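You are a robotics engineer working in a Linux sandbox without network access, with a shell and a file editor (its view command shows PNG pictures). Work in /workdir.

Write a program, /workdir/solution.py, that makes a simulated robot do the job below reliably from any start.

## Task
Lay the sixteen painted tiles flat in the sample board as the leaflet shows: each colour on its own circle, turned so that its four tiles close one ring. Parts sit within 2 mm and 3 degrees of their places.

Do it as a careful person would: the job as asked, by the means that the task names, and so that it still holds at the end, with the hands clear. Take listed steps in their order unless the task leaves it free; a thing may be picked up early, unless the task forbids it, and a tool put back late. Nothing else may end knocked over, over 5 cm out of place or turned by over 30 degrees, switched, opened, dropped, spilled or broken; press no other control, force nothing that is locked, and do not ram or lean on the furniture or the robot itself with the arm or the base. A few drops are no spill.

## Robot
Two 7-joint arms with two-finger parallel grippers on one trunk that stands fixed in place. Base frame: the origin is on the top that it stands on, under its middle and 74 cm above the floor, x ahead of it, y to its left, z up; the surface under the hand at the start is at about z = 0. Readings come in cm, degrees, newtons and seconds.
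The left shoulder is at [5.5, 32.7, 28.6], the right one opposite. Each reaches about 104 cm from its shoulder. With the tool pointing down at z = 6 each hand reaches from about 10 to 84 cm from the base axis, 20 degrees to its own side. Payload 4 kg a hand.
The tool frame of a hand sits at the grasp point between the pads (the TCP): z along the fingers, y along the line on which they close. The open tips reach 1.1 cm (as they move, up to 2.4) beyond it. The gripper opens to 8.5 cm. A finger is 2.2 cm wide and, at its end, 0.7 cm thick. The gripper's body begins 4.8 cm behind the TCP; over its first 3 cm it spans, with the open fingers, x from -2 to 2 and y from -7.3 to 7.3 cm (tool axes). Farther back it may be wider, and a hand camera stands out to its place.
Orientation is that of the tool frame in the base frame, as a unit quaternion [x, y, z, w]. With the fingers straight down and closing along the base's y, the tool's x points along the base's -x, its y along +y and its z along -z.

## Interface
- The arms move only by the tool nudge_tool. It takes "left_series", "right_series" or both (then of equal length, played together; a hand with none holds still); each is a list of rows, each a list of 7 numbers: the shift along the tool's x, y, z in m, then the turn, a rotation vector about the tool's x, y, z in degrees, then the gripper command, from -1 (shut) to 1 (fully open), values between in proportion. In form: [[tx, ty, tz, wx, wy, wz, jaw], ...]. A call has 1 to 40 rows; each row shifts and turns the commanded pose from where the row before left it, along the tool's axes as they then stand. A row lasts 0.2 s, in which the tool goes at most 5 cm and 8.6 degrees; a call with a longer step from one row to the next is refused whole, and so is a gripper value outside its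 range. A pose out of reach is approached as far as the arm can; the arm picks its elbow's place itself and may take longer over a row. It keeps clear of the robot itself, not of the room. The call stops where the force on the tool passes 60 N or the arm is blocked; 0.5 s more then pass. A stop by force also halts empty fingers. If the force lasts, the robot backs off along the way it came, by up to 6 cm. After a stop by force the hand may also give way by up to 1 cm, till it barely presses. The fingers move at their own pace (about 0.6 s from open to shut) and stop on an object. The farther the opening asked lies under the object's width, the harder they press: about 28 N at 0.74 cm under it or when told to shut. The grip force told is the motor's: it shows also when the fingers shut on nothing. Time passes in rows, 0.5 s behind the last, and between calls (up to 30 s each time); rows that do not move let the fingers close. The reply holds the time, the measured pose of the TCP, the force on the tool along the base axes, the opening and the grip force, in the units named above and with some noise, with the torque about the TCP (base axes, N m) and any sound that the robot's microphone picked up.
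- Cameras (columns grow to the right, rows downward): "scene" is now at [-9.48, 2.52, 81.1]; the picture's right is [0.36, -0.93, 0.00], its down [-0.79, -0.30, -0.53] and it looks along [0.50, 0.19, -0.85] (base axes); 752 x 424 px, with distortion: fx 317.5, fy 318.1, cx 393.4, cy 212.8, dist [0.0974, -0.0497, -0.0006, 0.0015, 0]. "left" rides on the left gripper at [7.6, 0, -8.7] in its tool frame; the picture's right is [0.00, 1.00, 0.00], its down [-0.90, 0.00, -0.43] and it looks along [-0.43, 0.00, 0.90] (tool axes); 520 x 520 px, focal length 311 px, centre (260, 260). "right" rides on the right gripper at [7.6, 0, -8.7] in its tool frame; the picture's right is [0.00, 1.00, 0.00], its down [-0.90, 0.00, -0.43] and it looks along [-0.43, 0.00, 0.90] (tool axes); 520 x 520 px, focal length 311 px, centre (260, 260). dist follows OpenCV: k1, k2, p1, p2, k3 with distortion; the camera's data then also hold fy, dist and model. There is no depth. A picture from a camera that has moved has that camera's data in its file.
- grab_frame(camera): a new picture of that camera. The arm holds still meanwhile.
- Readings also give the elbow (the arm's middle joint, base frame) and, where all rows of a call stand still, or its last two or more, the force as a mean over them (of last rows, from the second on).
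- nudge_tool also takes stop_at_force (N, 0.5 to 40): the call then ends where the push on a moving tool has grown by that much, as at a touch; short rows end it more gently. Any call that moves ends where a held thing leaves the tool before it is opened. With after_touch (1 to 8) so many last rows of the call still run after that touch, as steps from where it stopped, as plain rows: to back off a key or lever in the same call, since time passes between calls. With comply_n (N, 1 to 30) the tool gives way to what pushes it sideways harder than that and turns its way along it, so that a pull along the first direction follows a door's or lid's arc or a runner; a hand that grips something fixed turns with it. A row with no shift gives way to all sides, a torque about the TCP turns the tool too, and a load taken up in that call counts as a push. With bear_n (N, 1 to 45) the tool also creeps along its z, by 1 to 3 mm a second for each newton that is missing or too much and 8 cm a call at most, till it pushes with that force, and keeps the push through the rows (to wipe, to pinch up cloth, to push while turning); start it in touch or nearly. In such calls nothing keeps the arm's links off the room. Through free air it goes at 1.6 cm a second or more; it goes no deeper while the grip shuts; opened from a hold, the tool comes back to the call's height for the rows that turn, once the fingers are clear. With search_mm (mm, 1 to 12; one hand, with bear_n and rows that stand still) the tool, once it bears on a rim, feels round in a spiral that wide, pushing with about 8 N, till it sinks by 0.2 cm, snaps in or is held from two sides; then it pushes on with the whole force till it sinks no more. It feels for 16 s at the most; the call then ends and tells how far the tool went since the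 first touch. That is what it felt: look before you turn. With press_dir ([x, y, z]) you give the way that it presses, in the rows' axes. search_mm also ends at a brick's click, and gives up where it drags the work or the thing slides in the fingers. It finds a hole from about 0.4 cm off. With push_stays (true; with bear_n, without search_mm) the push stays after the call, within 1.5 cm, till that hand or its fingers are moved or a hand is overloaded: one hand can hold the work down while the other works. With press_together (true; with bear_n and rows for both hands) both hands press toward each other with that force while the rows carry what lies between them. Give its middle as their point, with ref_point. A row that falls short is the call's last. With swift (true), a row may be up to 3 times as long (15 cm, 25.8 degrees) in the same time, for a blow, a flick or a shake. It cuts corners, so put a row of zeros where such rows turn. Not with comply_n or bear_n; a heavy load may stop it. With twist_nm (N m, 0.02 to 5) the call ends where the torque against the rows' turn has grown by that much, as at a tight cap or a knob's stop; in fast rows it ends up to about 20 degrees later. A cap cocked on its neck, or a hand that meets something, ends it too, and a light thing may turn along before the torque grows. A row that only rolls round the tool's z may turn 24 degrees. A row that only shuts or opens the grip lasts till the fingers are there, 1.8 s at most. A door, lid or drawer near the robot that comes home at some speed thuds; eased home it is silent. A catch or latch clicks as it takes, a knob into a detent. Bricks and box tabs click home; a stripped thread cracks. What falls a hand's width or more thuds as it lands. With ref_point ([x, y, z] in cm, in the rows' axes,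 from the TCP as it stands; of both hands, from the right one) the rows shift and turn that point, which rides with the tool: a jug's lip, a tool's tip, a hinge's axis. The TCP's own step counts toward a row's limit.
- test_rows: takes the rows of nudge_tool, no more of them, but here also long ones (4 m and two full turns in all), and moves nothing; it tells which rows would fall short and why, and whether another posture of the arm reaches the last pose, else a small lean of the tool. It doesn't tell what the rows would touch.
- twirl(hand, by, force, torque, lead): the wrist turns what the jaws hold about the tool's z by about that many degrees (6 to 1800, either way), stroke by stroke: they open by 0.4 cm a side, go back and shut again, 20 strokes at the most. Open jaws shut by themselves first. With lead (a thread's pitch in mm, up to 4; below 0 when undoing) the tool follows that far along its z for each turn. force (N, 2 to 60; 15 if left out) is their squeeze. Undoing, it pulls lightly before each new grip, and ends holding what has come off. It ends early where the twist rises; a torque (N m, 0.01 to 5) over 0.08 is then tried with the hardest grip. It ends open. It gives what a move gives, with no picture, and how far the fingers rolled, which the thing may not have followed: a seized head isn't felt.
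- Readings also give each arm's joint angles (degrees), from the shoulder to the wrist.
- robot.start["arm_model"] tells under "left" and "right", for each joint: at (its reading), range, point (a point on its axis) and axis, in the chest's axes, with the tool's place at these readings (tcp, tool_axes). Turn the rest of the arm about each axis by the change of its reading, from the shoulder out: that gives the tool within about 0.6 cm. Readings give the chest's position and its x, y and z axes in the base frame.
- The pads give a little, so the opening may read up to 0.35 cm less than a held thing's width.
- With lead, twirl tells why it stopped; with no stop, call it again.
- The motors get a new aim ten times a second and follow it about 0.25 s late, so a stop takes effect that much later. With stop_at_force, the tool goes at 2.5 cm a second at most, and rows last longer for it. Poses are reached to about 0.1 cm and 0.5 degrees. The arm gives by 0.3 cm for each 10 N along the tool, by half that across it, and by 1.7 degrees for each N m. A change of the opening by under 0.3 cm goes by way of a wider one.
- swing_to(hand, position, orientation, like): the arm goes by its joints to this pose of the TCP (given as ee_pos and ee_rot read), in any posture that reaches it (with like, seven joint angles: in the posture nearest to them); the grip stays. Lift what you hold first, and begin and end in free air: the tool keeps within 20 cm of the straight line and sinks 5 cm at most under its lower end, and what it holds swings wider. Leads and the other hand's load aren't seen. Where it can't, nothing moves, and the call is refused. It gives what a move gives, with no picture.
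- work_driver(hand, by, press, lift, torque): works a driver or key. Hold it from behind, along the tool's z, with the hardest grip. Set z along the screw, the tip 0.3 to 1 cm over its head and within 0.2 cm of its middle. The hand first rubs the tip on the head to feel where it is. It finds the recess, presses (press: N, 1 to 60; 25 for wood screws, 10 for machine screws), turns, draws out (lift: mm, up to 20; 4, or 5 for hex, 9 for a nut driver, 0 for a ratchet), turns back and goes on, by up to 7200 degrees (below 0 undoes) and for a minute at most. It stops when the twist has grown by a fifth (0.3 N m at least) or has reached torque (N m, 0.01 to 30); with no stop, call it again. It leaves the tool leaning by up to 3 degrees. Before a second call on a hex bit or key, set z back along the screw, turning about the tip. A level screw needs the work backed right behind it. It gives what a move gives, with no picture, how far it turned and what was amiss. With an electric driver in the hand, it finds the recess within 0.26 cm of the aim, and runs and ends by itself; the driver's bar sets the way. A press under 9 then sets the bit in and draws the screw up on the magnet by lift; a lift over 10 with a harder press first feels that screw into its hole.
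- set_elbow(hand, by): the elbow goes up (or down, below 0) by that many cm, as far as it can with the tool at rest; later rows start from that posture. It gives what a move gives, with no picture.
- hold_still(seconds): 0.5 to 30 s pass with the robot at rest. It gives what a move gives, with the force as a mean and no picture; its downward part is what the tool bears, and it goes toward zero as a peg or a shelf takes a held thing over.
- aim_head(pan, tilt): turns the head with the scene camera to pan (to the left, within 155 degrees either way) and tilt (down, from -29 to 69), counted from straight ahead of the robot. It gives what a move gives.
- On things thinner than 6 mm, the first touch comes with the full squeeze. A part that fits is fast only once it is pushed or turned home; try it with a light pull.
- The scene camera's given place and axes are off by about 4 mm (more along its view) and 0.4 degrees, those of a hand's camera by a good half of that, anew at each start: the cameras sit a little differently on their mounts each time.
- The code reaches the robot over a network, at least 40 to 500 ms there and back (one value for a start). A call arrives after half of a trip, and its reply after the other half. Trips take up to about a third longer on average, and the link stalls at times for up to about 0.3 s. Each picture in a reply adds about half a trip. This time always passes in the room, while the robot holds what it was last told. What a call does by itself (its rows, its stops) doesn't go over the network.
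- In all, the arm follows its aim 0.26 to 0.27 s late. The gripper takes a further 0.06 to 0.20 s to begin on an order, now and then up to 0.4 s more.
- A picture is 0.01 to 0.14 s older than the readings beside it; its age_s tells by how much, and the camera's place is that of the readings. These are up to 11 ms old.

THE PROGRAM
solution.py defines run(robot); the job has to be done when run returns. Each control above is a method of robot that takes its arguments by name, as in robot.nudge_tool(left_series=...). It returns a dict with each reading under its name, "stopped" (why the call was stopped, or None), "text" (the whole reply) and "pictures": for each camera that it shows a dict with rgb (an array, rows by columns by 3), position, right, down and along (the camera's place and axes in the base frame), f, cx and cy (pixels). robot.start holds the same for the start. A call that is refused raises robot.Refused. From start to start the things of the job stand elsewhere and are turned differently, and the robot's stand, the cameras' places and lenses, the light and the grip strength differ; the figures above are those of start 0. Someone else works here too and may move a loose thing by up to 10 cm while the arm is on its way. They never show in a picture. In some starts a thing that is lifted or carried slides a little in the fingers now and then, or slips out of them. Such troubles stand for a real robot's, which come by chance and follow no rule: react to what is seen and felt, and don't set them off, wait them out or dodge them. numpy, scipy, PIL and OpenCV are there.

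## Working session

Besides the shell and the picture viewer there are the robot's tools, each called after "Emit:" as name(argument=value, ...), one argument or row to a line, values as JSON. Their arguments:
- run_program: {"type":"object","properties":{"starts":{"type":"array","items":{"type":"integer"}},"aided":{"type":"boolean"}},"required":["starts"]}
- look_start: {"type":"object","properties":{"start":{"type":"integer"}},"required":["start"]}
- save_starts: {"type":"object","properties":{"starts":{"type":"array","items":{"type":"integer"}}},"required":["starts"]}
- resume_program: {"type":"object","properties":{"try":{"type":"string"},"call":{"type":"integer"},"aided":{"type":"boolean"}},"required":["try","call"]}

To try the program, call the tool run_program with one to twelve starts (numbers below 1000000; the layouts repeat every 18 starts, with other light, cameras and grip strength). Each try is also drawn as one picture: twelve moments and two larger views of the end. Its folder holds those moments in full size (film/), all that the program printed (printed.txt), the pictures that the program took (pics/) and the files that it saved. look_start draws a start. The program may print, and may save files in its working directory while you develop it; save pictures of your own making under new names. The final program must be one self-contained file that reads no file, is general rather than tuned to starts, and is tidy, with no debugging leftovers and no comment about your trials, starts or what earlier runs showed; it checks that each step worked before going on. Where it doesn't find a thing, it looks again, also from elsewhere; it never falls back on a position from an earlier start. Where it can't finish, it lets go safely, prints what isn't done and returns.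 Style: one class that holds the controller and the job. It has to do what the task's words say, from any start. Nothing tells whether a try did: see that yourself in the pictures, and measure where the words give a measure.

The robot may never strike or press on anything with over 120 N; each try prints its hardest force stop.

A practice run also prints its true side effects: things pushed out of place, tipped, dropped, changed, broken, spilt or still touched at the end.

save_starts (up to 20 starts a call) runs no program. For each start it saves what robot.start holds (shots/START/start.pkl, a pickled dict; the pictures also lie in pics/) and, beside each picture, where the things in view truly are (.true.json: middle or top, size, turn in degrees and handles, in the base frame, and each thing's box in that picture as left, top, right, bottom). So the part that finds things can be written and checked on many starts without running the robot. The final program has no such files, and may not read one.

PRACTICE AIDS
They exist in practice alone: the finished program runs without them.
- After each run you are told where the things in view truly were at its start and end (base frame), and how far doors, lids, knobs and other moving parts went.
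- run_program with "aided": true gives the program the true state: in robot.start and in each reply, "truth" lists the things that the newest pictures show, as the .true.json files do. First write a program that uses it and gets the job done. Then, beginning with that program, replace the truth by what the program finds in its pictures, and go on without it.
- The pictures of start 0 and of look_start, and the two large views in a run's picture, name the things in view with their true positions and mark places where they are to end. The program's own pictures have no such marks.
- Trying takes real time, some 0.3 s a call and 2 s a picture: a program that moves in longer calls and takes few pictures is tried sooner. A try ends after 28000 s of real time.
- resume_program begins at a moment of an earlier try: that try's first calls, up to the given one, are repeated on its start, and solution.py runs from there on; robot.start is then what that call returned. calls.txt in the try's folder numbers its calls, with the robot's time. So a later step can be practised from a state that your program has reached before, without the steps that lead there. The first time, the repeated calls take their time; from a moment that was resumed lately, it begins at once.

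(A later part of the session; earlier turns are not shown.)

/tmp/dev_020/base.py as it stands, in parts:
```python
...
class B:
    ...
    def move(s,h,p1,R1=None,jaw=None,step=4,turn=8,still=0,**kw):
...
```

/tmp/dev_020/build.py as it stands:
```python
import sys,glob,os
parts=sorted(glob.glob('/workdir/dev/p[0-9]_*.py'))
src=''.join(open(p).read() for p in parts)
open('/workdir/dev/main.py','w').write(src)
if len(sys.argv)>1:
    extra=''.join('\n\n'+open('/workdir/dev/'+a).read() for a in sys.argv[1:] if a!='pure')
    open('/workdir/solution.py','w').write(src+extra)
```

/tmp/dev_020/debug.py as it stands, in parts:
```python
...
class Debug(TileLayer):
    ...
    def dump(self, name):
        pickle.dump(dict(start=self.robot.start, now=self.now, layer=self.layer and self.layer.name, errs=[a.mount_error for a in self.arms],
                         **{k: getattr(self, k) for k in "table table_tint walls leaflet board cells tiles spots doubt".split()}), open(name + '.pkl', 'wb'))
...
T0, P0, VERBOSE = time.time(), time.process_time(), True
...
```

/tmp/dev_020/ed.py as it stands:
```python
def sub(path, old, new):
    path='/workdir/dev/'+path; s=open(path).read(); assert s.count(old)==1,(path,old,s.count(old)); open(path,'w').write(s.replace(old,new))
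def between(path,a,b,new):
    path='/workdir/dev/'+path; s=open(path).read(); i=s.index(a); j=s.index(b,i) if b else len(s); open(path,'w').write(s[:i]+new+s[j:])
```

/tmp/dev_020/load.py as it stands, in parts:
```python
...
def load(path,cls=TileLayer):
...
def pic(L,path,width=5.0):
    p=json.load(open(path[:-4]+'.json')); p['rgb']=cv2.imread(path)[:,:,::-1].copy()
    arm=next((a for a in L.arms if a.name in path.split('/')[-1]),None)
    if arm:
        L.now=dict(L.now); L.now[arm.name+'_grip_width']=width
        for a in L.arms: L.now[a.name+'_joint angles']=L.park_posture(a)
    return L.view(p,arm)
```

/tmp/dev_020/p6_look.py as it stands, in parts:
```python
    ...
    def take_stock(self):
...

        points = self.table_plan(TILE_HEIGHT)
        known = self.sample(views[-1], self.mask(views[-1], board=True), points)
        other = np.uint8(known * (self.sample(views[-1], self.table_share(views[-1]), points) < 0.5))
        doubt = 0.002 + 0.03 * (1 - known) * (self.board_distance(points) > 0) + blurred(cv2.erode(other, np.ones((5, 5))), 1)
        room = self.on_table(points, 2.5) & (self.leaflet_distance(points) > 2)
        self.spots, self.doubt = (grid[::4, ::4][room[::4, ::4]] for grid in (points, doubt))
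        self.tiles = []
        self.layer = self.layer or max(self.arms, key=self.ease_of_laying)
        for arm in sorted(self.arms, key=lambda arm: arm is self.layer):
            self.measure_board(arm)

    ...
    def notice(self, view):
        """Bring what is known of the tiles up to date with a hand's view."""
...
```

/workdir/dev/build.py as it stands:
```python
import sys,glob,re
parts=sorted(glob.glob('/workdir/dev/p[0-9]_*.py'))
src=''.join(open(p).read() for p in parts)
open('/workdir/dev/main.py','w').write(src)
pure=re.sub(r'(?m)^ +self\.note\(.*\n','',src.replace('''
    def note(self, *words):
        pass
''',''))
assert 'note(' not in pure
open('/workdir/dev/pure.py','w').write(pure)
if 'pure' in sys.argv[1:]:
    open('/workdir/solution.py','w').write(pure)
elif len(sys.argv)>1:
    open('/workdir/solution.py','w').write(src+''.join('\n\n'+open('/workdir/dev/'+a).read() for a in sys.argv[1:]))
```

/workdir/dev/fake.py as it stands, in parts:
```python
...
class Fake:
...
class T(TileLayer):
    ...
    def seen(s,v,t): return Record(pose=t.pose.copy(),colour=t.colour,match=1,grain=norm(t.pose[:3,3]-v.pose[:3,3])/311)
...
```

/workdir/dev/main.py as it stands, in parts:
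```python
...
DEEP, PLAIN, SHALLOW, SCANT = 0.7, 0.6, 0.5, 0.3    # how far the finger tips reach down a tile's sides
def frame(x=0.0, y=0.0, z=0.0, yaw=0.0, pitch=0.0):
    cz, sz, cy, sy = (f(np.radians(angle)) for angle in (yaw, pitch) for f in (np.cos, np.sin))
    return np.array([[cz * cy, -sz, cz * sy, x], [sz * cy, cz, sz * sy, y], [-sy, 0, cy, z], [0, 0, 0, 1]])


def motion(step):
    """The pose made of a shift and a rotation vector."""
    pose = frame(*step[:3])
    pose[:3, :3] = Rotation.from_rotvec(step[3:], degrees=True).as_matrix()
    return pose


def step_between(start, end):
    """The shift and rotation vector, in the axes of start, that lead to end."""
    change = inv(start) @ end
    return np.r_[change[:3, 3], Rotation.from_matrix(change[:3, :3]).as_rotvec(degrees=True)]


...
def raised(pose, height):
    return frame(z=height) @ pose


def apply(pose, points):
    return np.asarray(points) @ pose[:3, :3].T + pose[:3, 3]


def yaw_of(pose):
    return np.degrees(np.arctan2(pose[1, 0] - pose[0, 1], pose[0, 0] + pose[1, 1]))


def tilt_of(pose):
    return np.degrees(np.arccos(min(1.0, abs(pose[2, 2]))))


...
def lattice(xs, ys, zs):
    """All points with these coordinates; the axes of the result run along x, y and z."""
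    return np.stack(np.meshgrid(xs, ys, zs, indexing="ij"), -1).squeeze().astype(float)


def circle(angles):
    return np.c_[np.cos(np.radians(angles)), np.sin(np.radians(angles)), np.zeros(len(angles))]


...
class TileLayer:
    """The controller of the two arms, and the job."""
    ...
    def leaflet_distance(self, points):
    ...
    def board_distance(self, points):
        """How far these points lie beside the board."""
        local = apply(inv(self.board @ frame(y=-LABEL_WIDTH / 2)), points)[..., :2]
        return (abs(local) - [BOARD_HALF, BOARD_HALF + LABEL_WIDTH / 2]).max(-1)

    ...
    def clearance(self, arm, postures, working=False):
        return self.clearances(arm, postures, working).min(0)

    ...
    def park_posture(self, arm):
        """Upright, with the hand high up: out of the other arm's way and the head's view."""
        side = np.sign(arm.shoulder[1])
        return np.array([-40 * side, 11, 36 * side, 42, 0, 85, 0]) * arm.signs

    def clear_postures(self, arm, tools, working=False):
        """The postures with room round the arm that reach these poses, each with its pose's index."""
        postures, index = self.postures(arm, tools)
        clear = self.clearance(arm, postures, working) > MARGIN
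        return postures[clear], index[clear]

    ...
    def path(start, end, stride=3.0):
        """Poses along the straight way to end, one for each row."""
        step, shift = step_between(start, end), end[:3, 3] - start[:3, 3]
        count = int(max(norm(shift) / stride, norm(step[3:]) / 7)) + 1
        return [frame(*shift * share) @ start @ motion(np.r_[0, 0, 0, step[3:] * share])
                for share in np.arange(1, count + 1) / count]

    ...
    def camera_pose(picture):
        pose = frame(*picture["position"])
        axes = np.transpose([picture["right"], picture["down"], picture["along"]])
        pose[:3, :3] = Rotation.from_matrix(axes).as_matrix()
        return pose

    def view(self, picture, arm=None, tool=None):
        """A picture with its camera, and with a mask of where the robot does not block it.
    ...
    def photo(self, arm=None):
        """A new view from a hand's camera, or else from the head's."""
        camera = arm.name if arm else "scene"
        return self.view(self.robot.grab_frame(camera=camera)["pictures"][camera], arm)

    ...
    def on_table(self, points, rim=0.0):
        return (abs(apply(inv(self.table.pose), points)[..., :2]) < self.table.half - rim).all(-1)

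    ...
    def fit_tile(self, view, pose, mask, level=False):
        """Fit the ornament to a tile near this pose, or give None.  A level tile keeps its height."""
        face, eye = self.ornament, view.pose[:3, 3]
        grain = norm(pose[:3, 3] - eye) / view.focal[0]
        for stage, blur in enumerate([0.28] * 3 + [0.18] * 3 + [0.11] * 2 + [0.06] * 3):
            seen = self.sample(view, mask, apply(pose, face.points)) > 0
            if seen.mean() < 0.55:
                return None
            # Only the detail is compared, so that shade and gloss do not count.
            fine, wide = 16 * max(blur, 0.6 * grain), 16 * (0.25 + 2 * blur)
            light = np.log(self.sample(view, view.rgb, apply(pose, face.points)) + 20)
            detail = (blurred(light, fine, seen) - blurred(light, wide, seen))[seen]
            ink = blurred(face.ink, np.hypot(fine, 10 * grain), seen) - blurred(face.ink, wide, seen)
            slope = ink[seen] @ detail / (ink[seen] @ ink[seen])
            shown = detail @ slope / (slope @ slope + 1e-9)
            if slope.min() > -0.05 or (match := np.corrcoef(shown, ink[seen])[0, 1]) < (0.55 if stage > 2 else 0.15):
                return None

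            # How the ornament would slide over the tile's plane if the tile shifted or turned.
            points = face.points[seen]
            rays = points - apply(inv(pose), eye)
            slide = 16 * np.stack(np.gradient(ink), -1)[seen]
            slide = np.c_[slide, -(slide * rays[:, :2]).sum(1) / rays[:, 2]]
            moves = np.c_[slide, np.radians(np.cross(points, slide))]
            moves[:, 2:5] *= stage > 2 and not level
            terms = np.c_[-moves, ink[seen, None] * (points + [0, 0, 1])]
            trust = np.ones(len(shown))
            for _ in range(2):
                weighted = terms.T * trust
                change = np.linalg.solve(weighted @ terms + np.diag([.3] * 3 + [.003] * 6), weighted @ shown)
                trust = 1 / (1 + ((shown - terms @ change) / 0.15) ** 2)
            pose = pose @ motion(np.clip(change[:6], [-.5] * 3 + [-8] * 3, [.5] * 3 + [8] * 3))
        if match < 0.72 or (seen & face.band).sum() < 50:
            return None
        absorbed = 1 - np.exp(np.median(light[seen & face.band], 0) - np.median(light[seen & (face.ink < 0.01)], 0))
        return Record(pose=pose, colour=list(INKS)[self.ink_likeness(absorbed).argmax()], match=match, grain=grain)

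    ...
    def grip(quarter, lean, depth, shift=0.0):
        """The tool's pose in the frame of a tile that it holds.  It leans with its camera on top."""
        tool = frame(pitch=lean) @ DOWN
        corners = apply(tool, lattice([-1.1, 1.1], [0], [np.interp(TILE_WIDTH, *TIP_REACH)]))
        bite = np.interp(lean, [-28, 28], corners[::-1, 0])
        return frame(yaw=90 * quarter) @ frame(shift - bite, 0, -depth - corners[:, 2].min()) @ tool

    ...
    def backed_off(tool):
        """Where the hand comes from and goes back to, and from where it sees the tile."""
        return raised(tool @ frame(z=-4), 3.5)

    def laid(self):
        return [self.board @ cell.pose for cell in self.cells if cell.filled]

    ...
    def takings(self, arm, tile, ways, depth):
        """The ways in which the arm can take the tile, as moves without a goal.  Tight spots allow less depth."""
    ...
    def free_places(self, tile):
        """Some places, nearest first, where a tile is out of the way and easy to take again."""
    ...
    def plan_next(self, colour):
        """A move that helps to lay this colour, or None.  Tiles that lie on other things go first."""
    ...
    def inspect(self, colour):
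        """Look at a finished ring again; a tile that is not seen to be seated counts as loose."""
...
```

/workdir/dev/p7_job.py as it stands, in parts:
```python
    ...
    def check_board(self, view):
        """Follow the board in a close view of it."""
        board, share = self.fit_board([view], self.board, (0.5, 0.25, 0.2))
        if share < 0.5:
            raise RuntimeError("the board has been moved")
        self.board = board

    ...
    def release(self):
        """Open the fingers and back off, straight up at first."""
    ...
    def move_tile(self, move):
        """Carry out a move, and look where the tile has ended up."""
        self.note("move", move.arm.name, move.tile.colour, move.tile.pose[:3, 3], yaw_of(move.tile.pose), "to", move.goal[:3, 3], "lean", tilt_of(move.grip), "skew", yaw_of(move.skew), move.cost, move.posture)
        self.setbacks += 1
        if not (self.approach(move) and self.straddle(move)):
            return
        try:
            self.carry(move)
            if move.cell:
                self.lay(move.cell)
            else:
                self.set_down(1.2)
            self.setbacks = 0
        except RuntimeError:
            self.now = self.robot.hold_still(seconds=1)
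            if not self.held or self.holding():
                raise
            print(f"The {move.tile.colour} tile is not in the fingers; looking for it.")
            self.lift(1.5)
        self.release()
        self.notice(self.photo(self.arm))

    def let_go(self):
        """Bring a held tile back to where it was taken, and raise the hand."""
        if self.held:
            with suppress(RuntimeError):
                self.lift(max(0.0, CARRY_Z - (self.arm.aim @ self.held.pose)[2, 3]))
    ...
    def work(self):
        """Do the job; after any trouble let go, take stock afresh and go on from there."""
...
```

```bash
cd /workdir; ls runs/021_start107/pics | grep png | head -24 | tr '\n' ' '; grep -n grab_frame runs/021_start107/calls.txt | head -22 | tr '\n' ';'; python3 - <<'E'
import cv2,numpy as np
ims=[cv2.imread(f'/workdir/runs/021_start107/pics/{n:03d}_right.png') for n in (46,71,73)]
cv2.imwrite('/tmp/m.png',np.hstack(ims))
E
```

```text
000_left.png 000_right.png 000_scene.png 005_scene.png 012_scene.png 015_left.png 017_left.png 020_left.png 022_left.png 026_right.png 029_right.png 033_right.png 036_right.png 039_right.png 042_right.png 046_right.png 049_right.png 050_scene.png 054_right.png 064_right.png 071_right.png 073_right.png 074_scene.png 078_right.png 4:4 5.9 s grab_frame;9:9 33.4 s grab_frame;11:11 39.2 s grab_frame;13:13 41.9 s grab_frame;15:15 46.0 s grab_frame;17:17 49.0 s grab_frame;20:20 71.9 s grab_frame;22:22 74.4 s grab_frame;25:25 81.3 s grab_frame;27:27 86.5 s grab_frame;29:29 101.8 s grab_frame;31:31 109.1 s grab_frame;34:34 120.8 s grab_frame;36:36 124.5 s grab_frame;37:37 125.4 s grab_frame;40:40 133.8 s grab_frame;49:49 145.0 s grab_frame;55:55 150.6 s grab_frame;57:57 156.1 s grab_frame;58:58 156.9 s grab_frame;61:61 166.1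 s grab_frame;69:69 176.9 s grab_frame;
```

View /tmp/m.png

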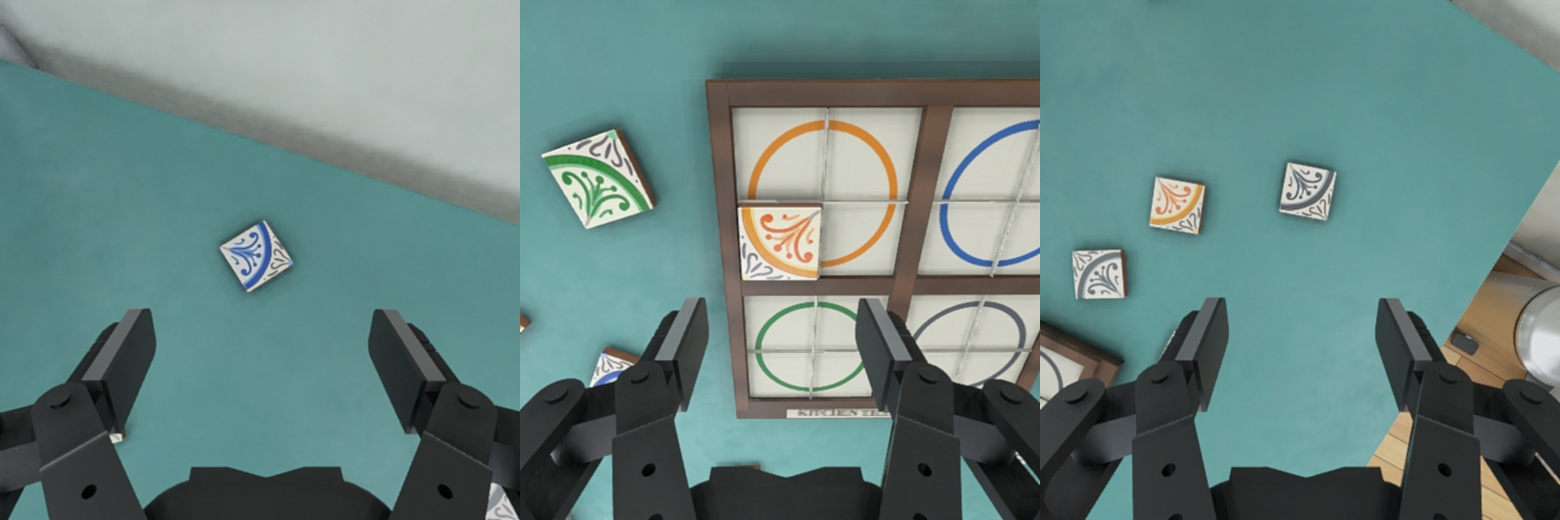

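```bash
cd /workdir; python3 - <<'E'
import cv2,numpy as np
ims=[cv2.imread(f'/workdir/runs/021_start107/pics/{n:03d}_right.png') for n in (78,87,64)]
cv2.imwrite('/tmp/m.png',np.hstack(ims))
E
cat dev/load.py dev/t_inhand.py | head -60
```

```text
import sys,pickle,json,time,glob; sys.path.insert(0,'/workdir/dev')
from main import *
np.set_printoptions(suppress=True,precision=2,linewidth=200)
def load(path,cls=TileLayer):
    d=pickle.load(open(path,'rb')); L=cls(Record(start=d['start'])); L.now=d['now']
    for k in "table table_tint walls leaflet board cells tiles spots doubt".split(): setattr(L,k,d[k])
    for a,e in zip(L.arms,d['errs']):
        a.mount_error=e; a.aim=L.tool_pose(a)
        if a.name==d['layer']: L.layer=L.arm=a
    L.now=dict(d['start']); L.now.update({a.name+'_joint angles':L.park_posture(a) for a in L.arms}); L.find_walls(7); L.now=d['now']
    for a in L.arms: L.now[a.name+'_joint angles']=np.array(L.now[a.name+'_joint angles'])
    return L
def pic(L,path,width=5.0):
    p=json.load(open(path[:-4]+'.json')); p['rgb']=cv2.imread(path)[:,:,::-1].copy()
    arm=next((a for a in L.arms if a.name in path.split('/')[-1]),None)
    if arm:
        L.now=dict(L.now); L.now[arm.name+'_grip_width']=width
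        for a in L.arms: L.now[a.name+'_joint angles']=L.park_posture(a)
    return L.view(p,arm)
import sys; sys.path.insert(0,'/workdir/dev')
from load import *
for run in sys.argv[1:]:
  L=load(f'{run}/end.pkl'); print(L.layer.mount_error)
  for c in L.cells: c.filled=False
  for f in sorted(glob.glob(f'{run}/pics/*_{L.layer.name}.png'))[1:]:
    v=pic(L,f); lean=tilt_of(v.tool)*np.sign(v.tool[2,0]); out=f[-13:-10]
    if v.tool[2,3]<7.5:
        for q in range(4):
            P=inv(L.grip(q,round(lean/15)*15,.5)); t=L.fit_tile(v,v.tool@P,v.open)
            if t: D=inv(v.tool)@t.pose@frame(yaw=90*q); print(out,'hand',round(lean),step_between(inv(L.grip(0,round(lean/15)*15,.5)),D),t.colour,round(t.match,3),t.absorbed)
    elif v.tool[2,3]<13:
        v=pic(L,f,5.7); t0=time.time(); ts=L.find_tiles(v); dt=time.time()-t0
        for t in ts:
            u=L.fit_tile(v,t.pose,v.open)
            if u: print(out,'free',u.pose[:3,3],Rotation.from_matrix(u.pose[:3,:3]).as_euler('xyz',degrees=True),u.colour,round(u.match,3),round(t.match,3),round(u.grain,3),u.absorbed,round(dt,1))
```

View /tmp/m.png

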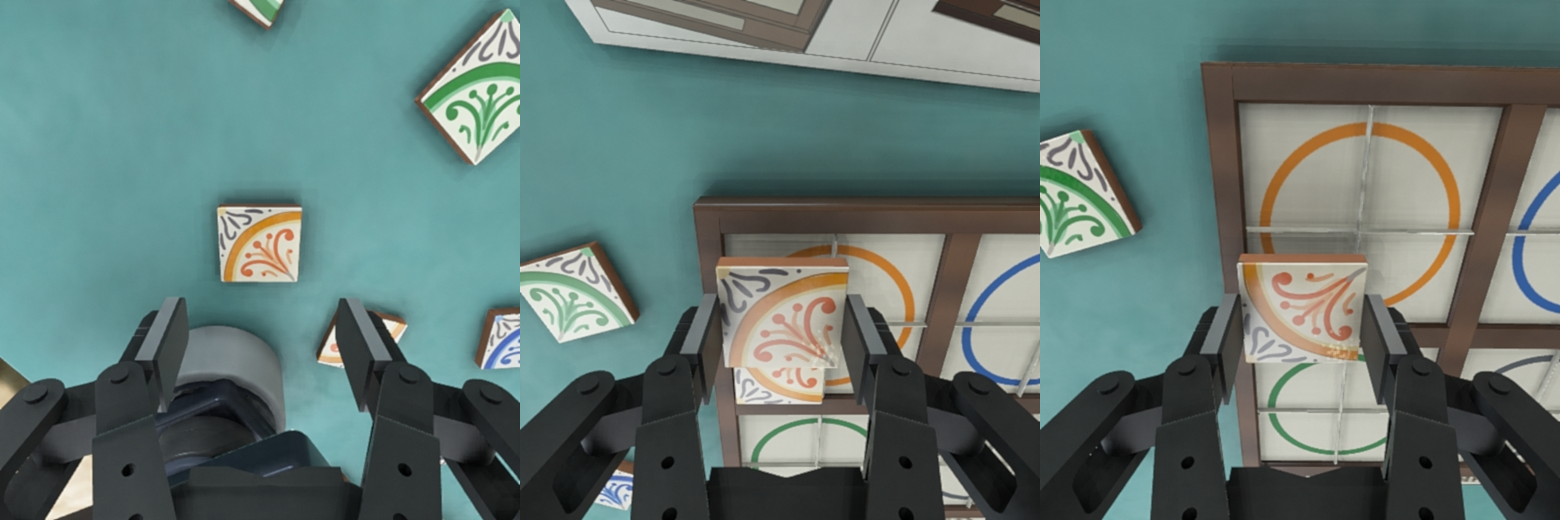

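```bash
cd /workdir; cat > dev/t_ih2.py <<'E'
from load import *
import main, inspect, textwrap
src=textwrap.dedent(inspect.getsource(TileLayer.fit_tile)).replace("        if slope.min()","        print(stage, seen.mean().round(2), slope, np.corrcoef(shown, ink[seen])[0, 1].round(3), step_between(P0,pose))\n        if slope.min()").replace("    face, eye =","    P0=pose; face, eye =")
exec(src, main.__dict__)
run='/workdir/runs/'+sys.argv[1]; L=load(run+'/end.pkl')
for n in sys.argv[2:]:
    v=pic(L,f'{run}/pics/{int(n):03d}_right.png')
    for q in range(4):
        print(n,q); t=main.fit_tile(L,v,v.tool@inv(L.grip(q,0,.6)),v.open); print(t and t.match)
E
cd dev; python3 t_ih2.py 021_start107 87 64
```

```text
87 0
0 0.99 [ 0.13  0.06 -0.02] 0.296 [-0. -0.  0. -0.  0. -0.]
None
87 1
0 0.99 [0.1  0.09 0.07] 0.219 [0. 0. 0. 0. 0. 0.]
None
87 2
0 0.99 [ 0.11 -0.09 -0.28] 0.543 [ 0.  0.  0. -0.  0. -0.]
1 0.96 [ 0.08 -0.11 -0.32] 0.517 [-0.1  -0.2   0.   -0.    0.   -7.46]
2 0.99 [ 0.11 -0.08 -0.25] 0.524 [-0.02  0.06  0.   -0.    0.    0.54]
3 0.96 [ 0.02 -0.15 -0.29] 0.47 [-0.1  -0.22  0.   -0.    0.   -7.46]
None
87 3
0 0.99 [0.1  0.11 0.07] 0.237 [-0.  0.  0.  0. -0.  0.]
None
64 0
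0 0.99 [0.12 0.13 0.16] 0.341 [ 0.  0.  0. -0.  0. -0.]
None
64 1
0 0.99 [ 0.08 -0.14 -0.32] 0.581 [ 0.  0.  0. -0. -0. -0.]
1 0.98 [ 0.04 -0.18 -0.4 ] 0.66 [-0.14 -0.02  0.   -0.    0.    3.53]
2 0.98 [ 0.06 -0.17 -0.39] 0.655 [-0.1  -0.04  0.   -0.    0.    2.33]
3 0.98 [ 0.01 -0.23 -0.4 ] 0.745 [-0.1  -0.04 -0.   -0.    0.    2.43]
4 0.99 [ 0.02 -0.23 -0.4 ] 0.741 [-0.03 -0.06  0.01 -2.07 -2.29 -0.37]
5 0.98 [ 0.02 -0.23 -0.4 ] 0.742 [-0.02 -0.14  0.11 -2.3  -1.02  0.01]
6 0.99 [-0.03 -0.29 -0.43] 0.812 [-0.03 -0.1   0.06 -2.11 -2.13 -0.5 ]
7 0.99 [-0.03 -0.29 -0.43] 0.815 [-0.02 -0.   -0.08 -1.38  0.11  0.64]
8 0.99 [-0.08 -0.33 -0.45] 0.856 [-0.02  0.   -0.08 -1.38 -0.16  0.45]
9 1.0 [-0.08 -0.33 -0.45] 0.867 [-0.02  0.06 -0.17 -0.89 -0.08  0.54]
10 1.0 [-0.08 -0.33 -0.45] 0.866 [-0.03  0.06 -0.16 -0.99  0.    0.54]
0.86632212957519
64 2
0 0.99 [0.1  0.1  0.08] 0.243 [-0.  0.  0.  0. -0. -0.]
None
64 3
0 0.99 [ 0.06 -0.03 -0.13] 0.278 [ 0.  0.  0.  0.  0. -0.]
1 0.97 [-0.01 -0.07 -0.11] 0.201 [-0.18  0.11  0.   -0.   -0.    7.85]
2 0.94 [-0.01 -0.05 -0.09] 0.177 [ 0.36 -0.17 -0.   -0.    0.   -0.15]
3 0.98 [ 0.02 -0.02 -0.07] 0.128 [ 0.09  0.02 -0.    0.    0.    3.91]
None
```

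```bash
cd /workdir; cat > dev/stats.py <<'E'
import sys,glob,re,numpy as np
np.set_printoptions(suppress=True,precision=2,linewidth=200)
def rows(f,key): return np.array([[float(x) for x in re.search(r'\[([^\]]*)\]',l.split(key)[1])[1].split()] for l in open(f) if key in l])
H,S=[],[]
for d in sorted(glob.glob(f'/workdir/runs/{sys.argv[1]}*')):
    h,s=rows(d+'/log.txt',' in hand '),rows(d+'/log.txt',' seat '); H.append(h); S.append(s)
    print(d[-8:],'hand med',np.median(h,0),'sd',h.std(0),'| seat max',abs(s).max(0),'p90',np.percentile(abs(s),90,axis=0))
E
python3 dev/stats.py 021
```

```text
start100 hand med [-0.03  0.03  0.04  0.12  0.11  0.24] sd [0.07 0.09 0.04 0.52 0.35 0.14] | seat max [0.08 0.07 0.11 1.47 1.1  0.44] p90 [0.07 0.05 0.1  0.72 0.87 0.34]
start101 hand med [-0.04  0.01  0.   -0.03  0.07  0.29] sd [0.09 0.08 0.07 0.63 0.43 0.21] | seat max [0.13 0.1  0.16 1.54 0.97 0.54] p90 [0.1  0.07 0.12 1.08 0.87 0.39]
start102 hand med [ 0.04  0.05  0.03 -0.34  0.01  0.23] sd [0.13 0.09 0.04 0.41 0.26 0.19] | seat max [0.11 0.09 0.14 1.1  1.11 0.93] p90 [0.06 0.07 0.11 1.05 0.71 0.59]
start103 hand med [-0.01  0.02  0.05 -0.1   0.19 -0.07] sd [0.04 0.02 0.04 0.71 0.32 0.2 ] | seat max [0.07 0.07 0.12 1.67 1.03 1.02] p90 [0.04 0.05 0.09 0.91 0.88 0.39]
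start104 hand med [-0.03 -0.02  0.01 -0.47 -0.06  0.26] sd [0.06 0.03 0.04 0.73 0.35 0.19] | seat max [0.1  0.09 0.09 2.04 1.01 0.78] p90 [0.06 0.06 0.07 1.2  0.81 0.46]
start105 hand med [ 0.06  0.05 -0.03 -0.41 -0.12  0.1 ] sd [0.06 0.05 0.06 0.81 0.37 0.17] | seat max [ 0.38  0.23  0.34  1.28 10.66  6.15] p90 [0.09 0.09 0.16 1.12 0.9  0.71]
start106 hand med [-0.05  0.01  0.04  0.14  0.17 -0.11] sd [0.09 0.09 0.07 0.71 0.2  0.17] | seat max [0.09 0.1  0.1  1.29 0.99 1.06] p90 [0.07 0.06 0.08 0.87 0.94 0.47]
start107 hand med [ 0.    0.   -0.03 -0.23  0.1   0.18] sd [0.09 0.08 0.14 0.63 1.54 0.28] | seat max [0.14 0.08 0.18 1.41 1.49 0.54] p90 [0.08 0.07 0.13 0.73 0.86 0.34]
start108 hand med [-0.03 -0.02 -0.01  0.03  0.27  0.17] sd [0.04 0.08 0.04 0.51 0.52 0.25] | seat max [0.1  0.24 0.13 4.05 1.56 0.56] p90 [0.07 0.1  0.11 1.29 0.81 0.45]
start109 hand med [-0.01  0.    0.01 -0.46  0.15  0.34] sd [0.05 0.05 0.04 0.62 0.29 0.27] | seat max [0.07 0.08 0.14 1.3  0.93 0.81] p90 [0.06 0.07 0.11 0.96 0.66 0.61]
_start28 hand med [-0.02  0.    0.01 -0.07  0.14  0.38] sd [0.07 0.08 0.05 0.41 0.31 0.23] | seat max [0.08 0.09 0.1  2.04 0.99 0.39] p90 [0.07 0.06 0.07 0.91 0.91 0.32]
_start44 hand med [ 0.01 -0.01  0.02 -0.11  0.06  0.05] sd [0.08 0.09 0.06 0.76 0.93 0.28] | seat max [0.08 0.09 0.1  1.95 1.68 0.75] p90 [0.06 0.07 0.08 1.16 1.15 0.39]
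```

```bash
cd /workdir; cp dev/main.py dev/main_old.py; python3 - <<'E'
import sys; sys.path.insert(0,'/workdir/dev')
from ed import *
sub('p4_see.py','''        grain = norm(pose[:3, 3] - eye) / view.focal[0]
        for stage''','''        grain, step = norm(pose[:3, 3] - eye) / view.focal[0], np.zeros(6)
        for stage''')
sub('p4_see.py','''            pose = pose @ motion(np.clip(change[:6], [-.5] * 3 + [-8] * 3, [.5] * 3 + [8] * 3))
''','''            damping = np.where(step * change[:6] < 0, 0.5, 1)
            step = damping * np.clip(change[:6], [-.5] * 3 + [-8] * 3, [.5] * 3 + [8] * 3)
            pose = pose @ motion(step)
''')
E
python3 dev/build.py; cat > dev/t_ih3.py <<'E'
from load import *
import main_old
out=[]
for run in sorted(glob.glob('/workdir/runs/'+sys.argv[1]+'*')):
    L=load(run+'/end.pkl'); R=[]
    for f in sorted(glob.glob(f'{run}/pics/*_{L.layer.name}.png'))[1:]:
        p=json.load(open(f[:-4]+'.json')); T=L.camera_pose(p)@inv(L.layer.mount)
        if T[2,3]>7.5: continue
        v=pic(L,f); lean=round(tilt_of(v.tool)*np.sign(v.tool[2,0])/15)*15; row=[]
        for fit in (main_old.TileLayer.fit_tile,TileLayer.fit_tile):
            ts=[(q,fit(L,v,v.tool@inv(L.grip(q,lean,.6)),v.open)) for q in range(4)]; ts=[(t.match,q,t) for q,t in ts if t]
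            if ts: m,q,t=max(ts,key=lambda x:x[0]); row.append([*step_between(inv(L.grip(0,lean,.6)),inv(v.tool)@t.pose@frame(yaw=90*q)),m])
            else: row.append([np.nan]*7)
        R.append(row)
    R=np.array(R); mad=lambda a: np.nanmean(abs(a-np.nanmedian(a,0)),0)
    print(run[-8:],len(R),'fail',np.isnan(R[:,:,0]).sum(0),mad(R[:,0])[:6],mad(R[:,1])[:6],'min',np.nanmin(R[:,:,6],0),'maxdiff',np.nanmax(abs(R[:,0]-R[:,1]),0)[:6],flush=True)
E
cd dev; (OMP_NUM_THREADS=1 python3 t_ih3.py 020 > /tmp/a.txt &  OMP_NUM_THREADS=1 python3 t_ih3.py 021 > /tmp/b.txt; wait); cat /tmp/a.txt /tmp/b.txt
```

```text
_start21 16 fail [0 0] [0.02 0.   0.04 0.44 0.16 0.2 ] [0.02 0.   0.04 0.45 0.15 0.2 ] min [0.83 0.83] maxdiff [0.   0.   0.   0.14 0.11 0.03]
_start28 16 fail [0 0] [0.05 0.   0.06 0.43 0.28 0.22] [0.05 0.   0.06 0.43 0.29 0.23] min [0.84 0.84] maxdiff [0.01 0.   0.02 0.04 0.12 0.08]
_start33 16 fail [0 0] [0.05 0.   0.04 0.51 0.22 0.08] [0.05 0.   0.05 0.52 0.23 0.09] min [0.82 0.82] maxdiff [0.   0.   0.01 0.09 0.15 0.08]
_start38 16 fail [0 0] [0.05 0.   0.04 0.28 0.18 0.11] [0.05 0.   0.04 0.29 0.18 0.12] min [0.85 0.85] maxdiff [0.   0.   0.   0.08 0.16 0.04]
_start44 16 fail [0 0] [0.05 0.   0.06 0.54 0.25 0.22] [0.05 0.   0.06 0.54 0.26 0.22] min [0.85 0.85] maxdiff [0.01 0.   0.01 0.09 0.13 0.08]
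_start46 16 fail [0 0] [0.04 0.   0.05 0.38 0.32 0.12] [0.04 0.   0.05 0.38 0.33 0.11] min [0.83 0.83] maxdiff [0.01 0.   0.01 0.06 0.16 0.1 ]
_start51 16 fail [0 0] [0.04 0.01 0.06 0.46 0.22 0.17] [0.04 0.01 0.06 0.46 0.23 0.17] min [0.85 0.85] maxdiff [0.01 0.   0.01 0.03 0.08 0.02]
0_start8 16 fail [0 0] [0.04 0.   0.06 0.64 0.33 0.16] [0.04 0.   0.06 0.64 0.33 0.16] min [0.85 0.85] maxdiff [0.   0.   0.   0.02 0.03 0.02]
start100 16 fail [0 0] [0.04 0.   0.06 0.37 0.36 0.11] [0.04 0.   0.06 0.36 0.38 0.11] min [0.83 0.83] maxdiff [0.01 0.   0.01 0.13 0.22 0.13]
start101 16 fail [0 0] [0.05 0.   0.04 0.45 0.26 0.16] [0.05 0.   0.04 0.45 0.26 0.16] min [0.84 0.84] maxdiff [0.   0.   0.   0.02 0.04 0.01]
start102 16 fail [0 0] [0.04 0.   0.05 0.39 0.25 0.17] [0.04 0.   0.05 0.39 0.26 0.17] min [0.88 0.88] maxdiff [0.   0.   0.   0.12 0.18 0.05]
start103 16 fail [0 0] [0.04 0.   0.04 0.28 0.34 0.16] [0.03 0.   0.04 0.3  0.33 0.15] min [0.84 0.85] maxdiff [0.02 0.   0.02 0.19 0.15 0.09]
start104 16 fail [0 0] [0.04 0.   0.05 0.52 0.27 0.15] [0.04 0.   0.05 0.52 0.28 0.15] min [0.84 0.84] maxdiff [0.   0.   0.   0.02 0.04 0.02]
start105 15 fail [0 0] [0.04 0.   0.06 0.69 0.32 0.13] [0.04 0.   0.06 0.69 0.33 0.13] min [0.84 0.84] maxdiff [0.01 0.   0.01 0.02 0.08 0.04]
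start106 16 fail [0 0] [0.05 0.   0.07 0.33 0.33 0.13] [0.05 0.   0.07 0.33 0.33 0.13] min [0.87 0.87] maxdiff [0.   0.   0.01 0.06 0.03 0.05]
start107 17 fail [1 0] [0.06 0.   0.1  0.52 0.64 0.23] [0.06 0.   0.1  0.51 0.62 0.24] min [0.85 0.84] maxdiff [0.   0.   0.   0.02 0.05 0.01]
start108 16 fail [0 0] [0.05 0.   0.05 0.39 0.26 0.2 ] [0.06 0.   0.05 0.38 0.26 0.2 ] min [0.86 0.86] maxdiff [0.01 0.   0.02 0.22 0.05 0.09]
start109 16 fail [0 0] [0.05 0.   0.05 0.41 0.35 0.22] [0.05 0.   0.05 0.41 0.38 0.23] min [0.82 0.82] maxdiff [0.01 0.   0.01 0.18 0.26 0.07]
_start28 16 fail [0 0] [0.05 0.   0.07 0.31 0.27 0.2 ] [0.05 0.   0.07 0.3  0.29 0.2 ] min [0.85 0.85] maxdiff [0.01 0.   0.01 0.2  0.19 0.17]
_start44 16 fail [0 0] [0.06 0.   0.05 0.78 0.26 0.23] [0.06 0.   0.05 0.77 0.25 0.23] min [0.87 0.87] maxdiff [0.02 0.   0.02 0.07 0.24 0.18]
```

```bash
cd /workdir; python3 - <<'E'
import sys; sys.path.insert(0,'/workdir/dev')
from ed import *
sub('p6_look.py','self.layer = self.layer or max(self.arms, key=self.ease_of_laying)','self.layer = max(self.arms, key=self.ease_of_laying)')
sub('p7_job.py','''        self.release()
        self.notice(self.photo(self.arm))

    def let_go''','''        self.release()
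        view = self.photo(self.arm)
        if move.cell and not self.setbacks:
            self.check_board(view)
        self.notice(view)

    def let_go''')
E
python3 dev/build.py; grep -h "board fit" runs/02[01]*/log.txt | awk '{a=$(NF-2); b=$(NF-1); if (b<900) printf "%.2f/%d\n",(a+3)/(b+3),b}' | sort -n | head -12 | tr '\n' ' '; cat dev/t_moved.py; cat > dev/t_board.py <<'E'
from fake import *
seed,N=int(sys.argv[1]),int(sys.argv[2])
for n in sys.argv[3:]:
    rng=np.random.default_rng(seed*100+int(n)); d0=pickle.load(open(f'/workdir/lay/{n}.pkl','rb')); K=load(f'/workdir/lay/{n}.pkl'); done=0
    for _ in range(3000):
        d=dict(d0); r,a=rng.uniform(2,10),rng.uniform(0,360); K.board=B=frame(*r*circle([a])[0])@d0['board']
        rim=apply(B,lattice(np.linspace(-12.6,12.6,20),np.linspace(-14.2,12.6,20),[0])).reshape(-1,3)
        corners=np.vstack([apply(t.pose,lattice([-2.5,0,2.5],[-2.5,0,2.5],[0]).reshape(-1,3)) for t in d0['tiles']])
        if K.board_distance(corners).min()<0.1 or K.leaflet_distance(rim).min()<0.3 or not K.on_table(rim).all() or cdist(rim[:,:2],[(0,0),(5.5,32.7),(5.5,-32.7)]).min()<6: continue
        d['board']=B; R=Fake(d); L=T(R); L.t0=time.time(); L.work()
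        print(n,(r*circle([a])[0,:2]).round(1),L.layer.name,len(L.laid()),'laid; sim',round(R.now['clock']),'cpu',round(time.time()-L.t0),'leans',[m[2] for m in R.log if m[1] and m[2]],'fetches',[(m[0][0],m[2],m[3]) for m in R.log if not m[1]],flush=True)
        done+=1
        if done==N: break
E
cd dev; (OMP_NUM_THREADS=1 timeout 560 python3 t_board.py 1 2 0 1 2 3 4 5 6 7 8 > /tmp/a.txt 2>&1 &  OMP_NUM_THREADS=1 timeout 560 python3 t_board.py 1 2 15 9 10 11 12 13 14 16 17 > /tmp/b.txt 2>&1; wait); cat /tmp/a.txt /tmp/b.txt | grep -v "All sixteen"
```

```text
0.57/34 0.57/39 0.60/113 0.64/33 0.65/109 0.66/165 0.66/189 0.67/198 0.67/201 0.68/167 0.68/167 0.69/106 from load import *
rng=np.random.default_rng(int(sys.argv[1])); N=int(sys.argv[2])
for p in sys.argv[3:]:
    L=load(p); L.now=dict(L.now)
    for a in L.arms: L.now[a.name+'_joint angles']=L.park_posture(a)
    L.arm=L.layer; tiles=L.tiles; fails=[]; n=0; t0=time.time()
    while n<N:
        t=tiles[rng.integers(len(tiles))]; s=t.pose[:3,3]+rng.uniform(4,10)*circle([rng.uniform(0,360)])[0]
        rest=[o for o in tiles if o is not t and list(INKS).index(o.colour)>=list(INKS).index(t.colour) and (o.colour!=t.colour or rng.random()<.5)]
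        if not L.on_table(s,3.5) or L.board_distance(s)<3.6 or L.leaflet_distance(s)<3.3 or min(norm(s[:2]-c) for c in ([6,33],[6,-33]))<8 or norm(s[:2])<5 or any(norm(o.pose[:3,3]-s)<6.5 for o in rest): continue
        n+=1; m=Record(**vars(t)); m.pose=frame(*s,rng.uniform(0,360)); L.tiles=[o for o in rest if o.colour!=t.colour]+[m]
        if L.plan_next(t.colour) is None: fails.append((*s[:2].round(1).tolist(),round(yaw_of(m.pose)%90)))
    print(p,len(fails),'of',N,fails,round(time.time()-t0),flush=True)
0 [4.2 1.1] right 16 laid; sim 709 cpu 24 leans [15, 15, 15, 15] fetches [('l', 15, 0), ('r', 45, 0), ('l', 30, 0)]
0 [ 7.  -4.4] left 16 laid; sim 702 cpu 21 leans [15, 30, 30, 15, 15, 30] fetches [('l', 30, 0), ('r', 0, 0), ('l', 30, 0)]
1 [ 3.9 -2. ] right 16 laid; sim 762 cpu 24 leans [15, 30, 30, 15, 30] fetches [('r', 30, 0), ('r', 15, 0), ('l', 45, 0), ('l', 0, 0)]
1 [-0.   2.4] right 16 laid; sim 731 cpu 21 leans [15, 30, 30, 15, 15] fetches [('r', 30, 0), ('r', 15, 0), ('l', 45, 0), ('l', 0, 0)]
2 [-2.8 -1.7] right 16 laid; sim 984 cpu 48 leans [15, 15] fetches [('l', 0, 0), ('l', 0, 0), ('l', 15, 0), ('l', 45, 0), ('l', 0, 0), ('l', 15, 0), ('r', 30, 0), ('l', 45, 0)]
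2 [-8.4 -3.6] right 16 laid; sim 889 cpu 43 leans [15, 15, 15, 30] fetches [('l', 0, 0), ('l', 0, 0), ('l', 0, 0), ('l', 30, 0), ('l', 0, 0), ('l', 15, 0), ('r', 30, 0), ('l', 45, 0)]
3 [ 2.2 -2.7] right 16 laid; sim 705 cpu 23 leans [15, 30, 15, 15, 15] fetches [('r', 45, -14), ('l', 0, 0), ('r', 30, 0), ('r', 45, 0)]
3 [-2.3 -3.7] right 16 laid; sim 750 cpu 24 leans [15, 15, 15, 15] fetches [('l', 63, 0), ('l', 0, 0), ('l', 0, 0), ('r', 30, 0), ('r', 45, 0)]
4 [2.6 2.6] right 16 laid; sim 683 cpu 21 leans [30, 30] fetches [('l', 30, 0), ('l', 45, 0)]
4 [-2.5 -0.6] right 16 laid; sim 674 cpu 17 leans [30, 30] fetches [('l', 30, 0), ('l', 45, 0)]
5 [-4.8 -5.3] right 16 laid; sim 623 cpu 17 leans [15, 15, 30, 15, 30] fetches [('l', 0, 0), ('r', 45, 0)]
5 [-2.6 -4. ] right 16 laid; sim 639 cpu 20 leans [15, 15, 30, 15, 30] fetches [('l', 0, 0), ('r', 45, 0)]
6 [-2.9  0.7] right 16 laid; sim 580 cpu 15 leans [15, 30, 30, 15, 15] fetches [('r', 45, 0)]
6 [2.7 0.1] right 16 laid; sim 566 cpu 14 leans [15, 30, 30, 15, 15] fetches [('r', 45, 0)]
7 [1.8 1.5] right 16 laid; sim 661 cpu 17 leans [15, 30, 30, 15, 15] fetches [('l', 0, 0), ('l', 45, 0)]
7 [ 2.5 -1.3] right 16 laid; sim 641 cpu 19 leans [15, 30, 30, 15, 15] fetches [('l', 0, 0), ('l', 45, 0)]
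8 [-1.7  2.4] right 16 laid; sim 695 cpu 18 leans [30, 30, 15, 30] fetches [('r', 30, 0), ('r', 45, 0), ('r', 45, 0)]
8 [3.5 1.8] right 16 laid; sim 704 cpu 22 leans [30, 30, 15, 30] fetches [('r', 30, 0), ('r', 45, 0), ('r', 45, 0)]
15 [1.5 1.4] right 16 laid; sim 877 cpu 54 leans [30, 15, 15, 30] fetches [('l', 45, 0), ('l', 15, 0), ('l', 0, 0), ('l', 45, 0), ('r', 30, 0)]
15 [-1.7 -1.1] right 16 laid; sim 804 cpu 38 leans [30, 15, 15, 30, 15] fetches [('l', 30, 0), ('l', 0, 0), ('l', 15, 0), ('l', 45, 0), ('r', 15, 0)]
9 [ 2.4 -7.7] left 16 laid; sim 704 cpu 19 leans [30, 15, 15, 15, 15] fetches [('r', 45, 0), ('r', 63, 0), ('r', 0, 0)]
9 [ 3.4 -2.5] right 16 laid; sim 697 cpu 20 leans [15, 15] fetches [('r', 30, 0), ('r', 45, 0), ('l', 15, 0), ('l', 0, 0), ('r', 63, 0)]
10 [ 2.8 -2.7] right 16 laid; sim 646 cpu 16 leans [15, 15, 15, 15, 15] fetches [('r', 55, 0), ('l', 15, 0)]
10 [-0.7 -2.4] right 16 laid; sim 670 cpu 20 leans [15, 15, 15, 15, 15] fetches [('r', 55, 0), ('l', 15, 0)]
11 [1.6 2.8] right 16 laid; sim 722 cpu 22 leans [30, 15, 15, 15] fetches [('l', 15, 0), ('l', 45, 0), ('l', 15, 0)]
11 [1.2 2.4] right 16 laid; sim 666 cpu 20 leans [30, 15, 15, 15, 30] fetches [('l', 15, 0), ('l', 45, 0)]
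12 [ 1.6 -2.4] right 16 laid; sim 695 cpu 19 leans [15, 30, 15, 15, 30, 15] fetches [('r', 30, 0), ('l', 15, 0)]
12 [-2.6  0.1] right 16 laid; sim 673 cpu 23 leans [15, 30, 15, 15, 15] fetches [('r', 30, 0), ('l', 15, 0), ('r', 30, 0)]
13 [1.5 2.1] left 16 laid; sim 586 cpu 16 leans [15, 30, 30, 15] fetches [('l', 45, 0), ('l', 30, 0)]
13 [-0.6 -2.3] left 16 laid; sim 590 cpu 16 leans [15, 30, 30, 15, 15] fetches [('l', 45, 0), ('l', 30, 0)]
14 [3.3 0.2] right 16 laid; sim 624 cpu 17 leans [15, 15, 15, 30, 15, 15] fetches [('r', 30, 0), ('r', 45, 0)]
14 [3.5 4.2] right 16 laid; sim 637 cpu 15 leans [15, 15, 15, 15, 30, 15, 15] fetches [('r', 30, 0), ('r', 45, 0)]
Trouble: no green tile is within sight and reach.
Trouble: no green tile is within sight and reach.
Trouble: no green tile is within sight and reach.
Trouble: no green tile is within sight and reach.
Trouble: no green tile is within sight and reach.
Trouble: no green tile is within sight and reach.
Trouble: no green tile is within sight and reach.
Trouble: no green tile is within sight and reach.
Not done; tiles that are not laid: 0 orange, 0 blue, 1 green, 4 grey.
16 [ 2.4 -2.4] right 11 laid; sim 1232 cpu 54 leans [15, 15, 15] fetches [('l', 30, 0), ('r', 0, 0)]
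16 [-0.4  2.2] right 16 laid; sim 706 cpu 19 leans [15, 15, 15, 15] fetches [('l', 30, 0), ('r', 0, 0), ('l', 0, 0), ('r', 45, 0)]
17 [-3.2 -1.2] right 16 laid; sim 707 cpu 24 leans [15, 15, 30, 15, 30] fetches [('l', 30, 0), ('l', 0, 0), ('l', 45, 0)]
17 [ 1.5 -1.4] right 16 laid; sim 716 cpu 20 leans [15, 15, 30, 15, 30] fetches [('l', 30, 0), ('l', 0, 0), ('l', 45, 0)]
```

```bash
cd /workdir/dev; cat > t_b16.py <<'E'
from load import *
L=load('/workdir/lay/16.pkl'); L.now=dict(L.now)
for a in L.arms: L.now[a.name+'_joint angles']=L.park_posture(a)
L.board=frame(2.4,-2.4)@L.board; print(L.board[:3,3],yaw_of(L.board),L.leaflet[:3,3],yaw_of(L.leaflet))
for t in L.tiles:
    if t.colour=='green':
        all_=L.tiles; L.tiles=[o for o in all_ if o.colour=='grey']+[t]
        print(t.pose[:3,3],yaw_of(t.pose),L.board_distance(t.pose[:3,3]),L.leaflet_distance(t.pose[:3,3]),L.plan_next('green') is not None); L.tiles=all_
print([(t.colour,t.pose[:2,3].round()) for t in L.tiles if t.colour=='grey'])
E
python3 t_b16.py
```

```text
[48.44  0.13  0.  ] 0.11403803263640734 [48.5 19.5  0. ] 0.0
[9.48 5.04 0.9 ] 141.95639766209632 26.349492354445097 21.468336442367416 True
[25.33 11.55  0.9 ] 56.635227008899136 10.482242732675482 7.583267346696432 True
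[76.09 22.99  0.9 ] -172.94816460280896 15.095395562748296 5.389318679649992 False
[68.69  0.55  0.9 ] 92.07895563570706 7.647739335895482 17.36488065309285 True
[('grey', array([93., -6.])), ('grey', array([ 51., -23.])), ('grey', array([ 69., -10.])), ('grey', array([ 26., -15.]))]
```

```bash
cd /workdir/dev; cat > t_b16b.py <<'E'
from load import *
L=load('/workdir/lay/16.pkl'); L.now=dict(L.now)
for a in L.arms: L.now[a.name+'_joint angles']=L.park_posture(a)
L.board=frame(2.4,-2.4)@L.board
t=[t for t in L.tiles if t.colour=='green'][2]; L.tiles=[o for o in L.tiles if o.colour=='grey']+[t]
ways=list(product(range(4), (0, 15, -15, 30, -30, 45, 55, 63), (0, 1.2), (0, 14, -14, 26, -26)))
print(np.array(L.free_places(t))[:,:2].round().tolist())
for arm in L.arms:
    for m in L.takings(arm,t,ways,DEEP):
        take=t.pose@m.skew@m.grip; q=L.clear_postures(arm,take,True)[0]
        print(arm.name,round(tilt_of(m.grip)),round(yaw_of(m.skew)),take[:3,2],take[:3,0],len(q),L.clearance(arm,q,True).max().round(1),'backed',len(L.clear_postures(arm,L.backed_off(take))[0]), 'lifted',len(L.clear_postures(arm,raised(take,4.3),True)[0]))
E
python3 t_b16b.py
```

```text
[[72.0, -20.0], [64.0, -22.0], [28.0, 10.0], [72.0, -28.0], [28.0, 2.0], [60.0, -28.0], [66.0, -32.0], [28.0, -6.0], [22.0, 6.0], [40.0, -22.0], [18.0, 16.0], [54.0, -32.0]]
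left 0 0 [ 0.  0. -1.] [0.99 0.12 0.  ] 11 2.0 backed 11 lifted 11
left 0 14 [ 0.  0. -1.] [0.93 0.36 0.  ] 15 1.2 backed 15 lifted 15
left 0 -14 [ 0.  0. -1.] [ 0.99 -0.12  0.  ] 12 1.4 backed 12 lifted 12
left 0 14 [ 0.  0. -1.] [-0.93 -0.36  0.  ] 14 1.2 backed 15 lifted 15
left 0 14 [ 0.  0. -1.] [-0.93 -0.36  0.  ] 15 1.5 backed 19 lifted 17
left 0 26 [ 0.  0. -1.] [-0.84 -0.55  0.  ] 15 1.3 backed 19 lifted 17
```

```bash
cd /workdir/dev; python3 - <<'E'
s=open('t_moved.py').read()
s=s.replace("fails.append((*s[:2].round(1).tolist(),round(yaw_of(m.pose)%90)))","""
            ways=list(product(range(4), (0, 15, -15, 30, -30, 45, 55, 63), (0, 1.2), (0, 14, -14, 26, -26)))
            fails.append((*s[:2].round(1).tolist(),round(yaw_of(m.pose)%90),[len(list(L.takings(a,m,ways,DEEP))) for a in L.arms])); CASES.append((p,t.colour,L.tiles))""").replace("for p in sys","CASES=[]\nfor p in sys")+"    pickle.dump(CASES,open(f'/workdir/lay/cases{sys.argv[1]}.pk','wb'))\n"
s=s.replace("is None: \n","is None:\n")
open('t_moved.py','w').write(s)
E
(OMP_NUM_THREADS=1 python3 t_moved.py 11 150 ../lay/{0,1,2,3,4,5,6,7,8}.pkl > /tmp/a.txt 2>&1 &  OMP_NUM_THREADS=1 python3 t_moved.py 12 150 ../lay/{9,10,11,12,13,14,15,16,17}.pkl > /tmp/b.txt 2>&1; wait); cat /tmp/a.txt /tmp/b.txt
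```

```text
Still running in the background as job /tmp/bash_jobs.1000/0dc389508a0a (pid 5373).
```

```bash
cat /tmp/a.txt /tmp/b.txt
```

```text
../lay/0.pkl 0 of 150 [] 73
../lay/1.pkl 5 of 150 [(79.7, 31.5, 50, [0, 18]), (15.2, 30.4, 79, [0, 0]), (15.0, 30.6, 83, [0, 0]), (79.0, 32.5, 49, [0, 0]), (74.7, 34.3, 46, [0, 0])] 108
../lay/2.pkl 1 of 150 [(5.0, 47.9, 87, [0, 40])] 329
../lay/3.pkl 3 of 150 [(73.7, 31.9, 25, [0, 0]), (71.5, 30.0, 67, [0, 0]), (73.3, 34.2, 57, [0, 0])] 92
../lay/4.pkl 0 of 150 [] 69
../lay/5.pkl 0 of 150 [] 78
../lay/6.pkl 0 of 150 [] 56
../lay/7.pkl 0 of 150 [] 67
../lay/8.pkl 3 of 150 [(74.4, 24.7, 80, [0, 0]), (4.2, 4.3, 87, [4, 2]), (1.5, 6.2, 42, [0, 0])] 78
../lay/9.pkl 2 of 150 [(104.5, 3.2, 36, [0, 0]), (0.6, -6.0, 63, [0, 0])] 74
../lay/10.pkl 3 of 150 [(77.0, 25.8, 81, [0, 0]), (101.8, -2.4, 28, [5, 0]), (103.5, 2.2, 41, [0, 1])] 96
../lay/11.pkl 1 of 150 [(-1.1, -25.1, 51, [1, 3])] 78
../lay/12.pkl 4 of 150 [(-1.2, -5.6, 22, [0, 0]), (0.0, -5.7, 54, [0, 0]), (-2.0, -5.2, 27, [0, 0]), (4.8, -1.8, 10, [2, 2])] 127
../lay/13.pkl 7 of 150 [(19.4, 33.7, 34, [0, 0]), (14.9, 34.7, 86, [0, 0]), (18.3, 27.9, 21, [0, 0]), (20.3, 28.8, 82, [0, 0]), (15.4, 34.5, 7, [0, 0]), (20.5, 26.2, 4, [0, 0]), (16.1, 31.4, 18, [0, 0])] 106
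../lay/14.pkl 0 of 150 [] 79
../lay/15.pkl 3 of 150 [(-2.5, -26.6, 35, [0, 0]), (-0.0, -26.2, 1, [0, 0]), (7.7, 67.3, 0, [0, 10])] 183
../lay/16.pkl 2 of 150 [(22.8, 28.7, 50, [1, 0]), (76.1, 30.8, 86, [0, 0])] 69
../lay/17.pkl 3 of 150 [(15.4, 31.1, 39, [0, 0]), (3.4, 4.0, 6, [0, 0]), (22.2, 27.5, 26, [2, 1])] 100
```

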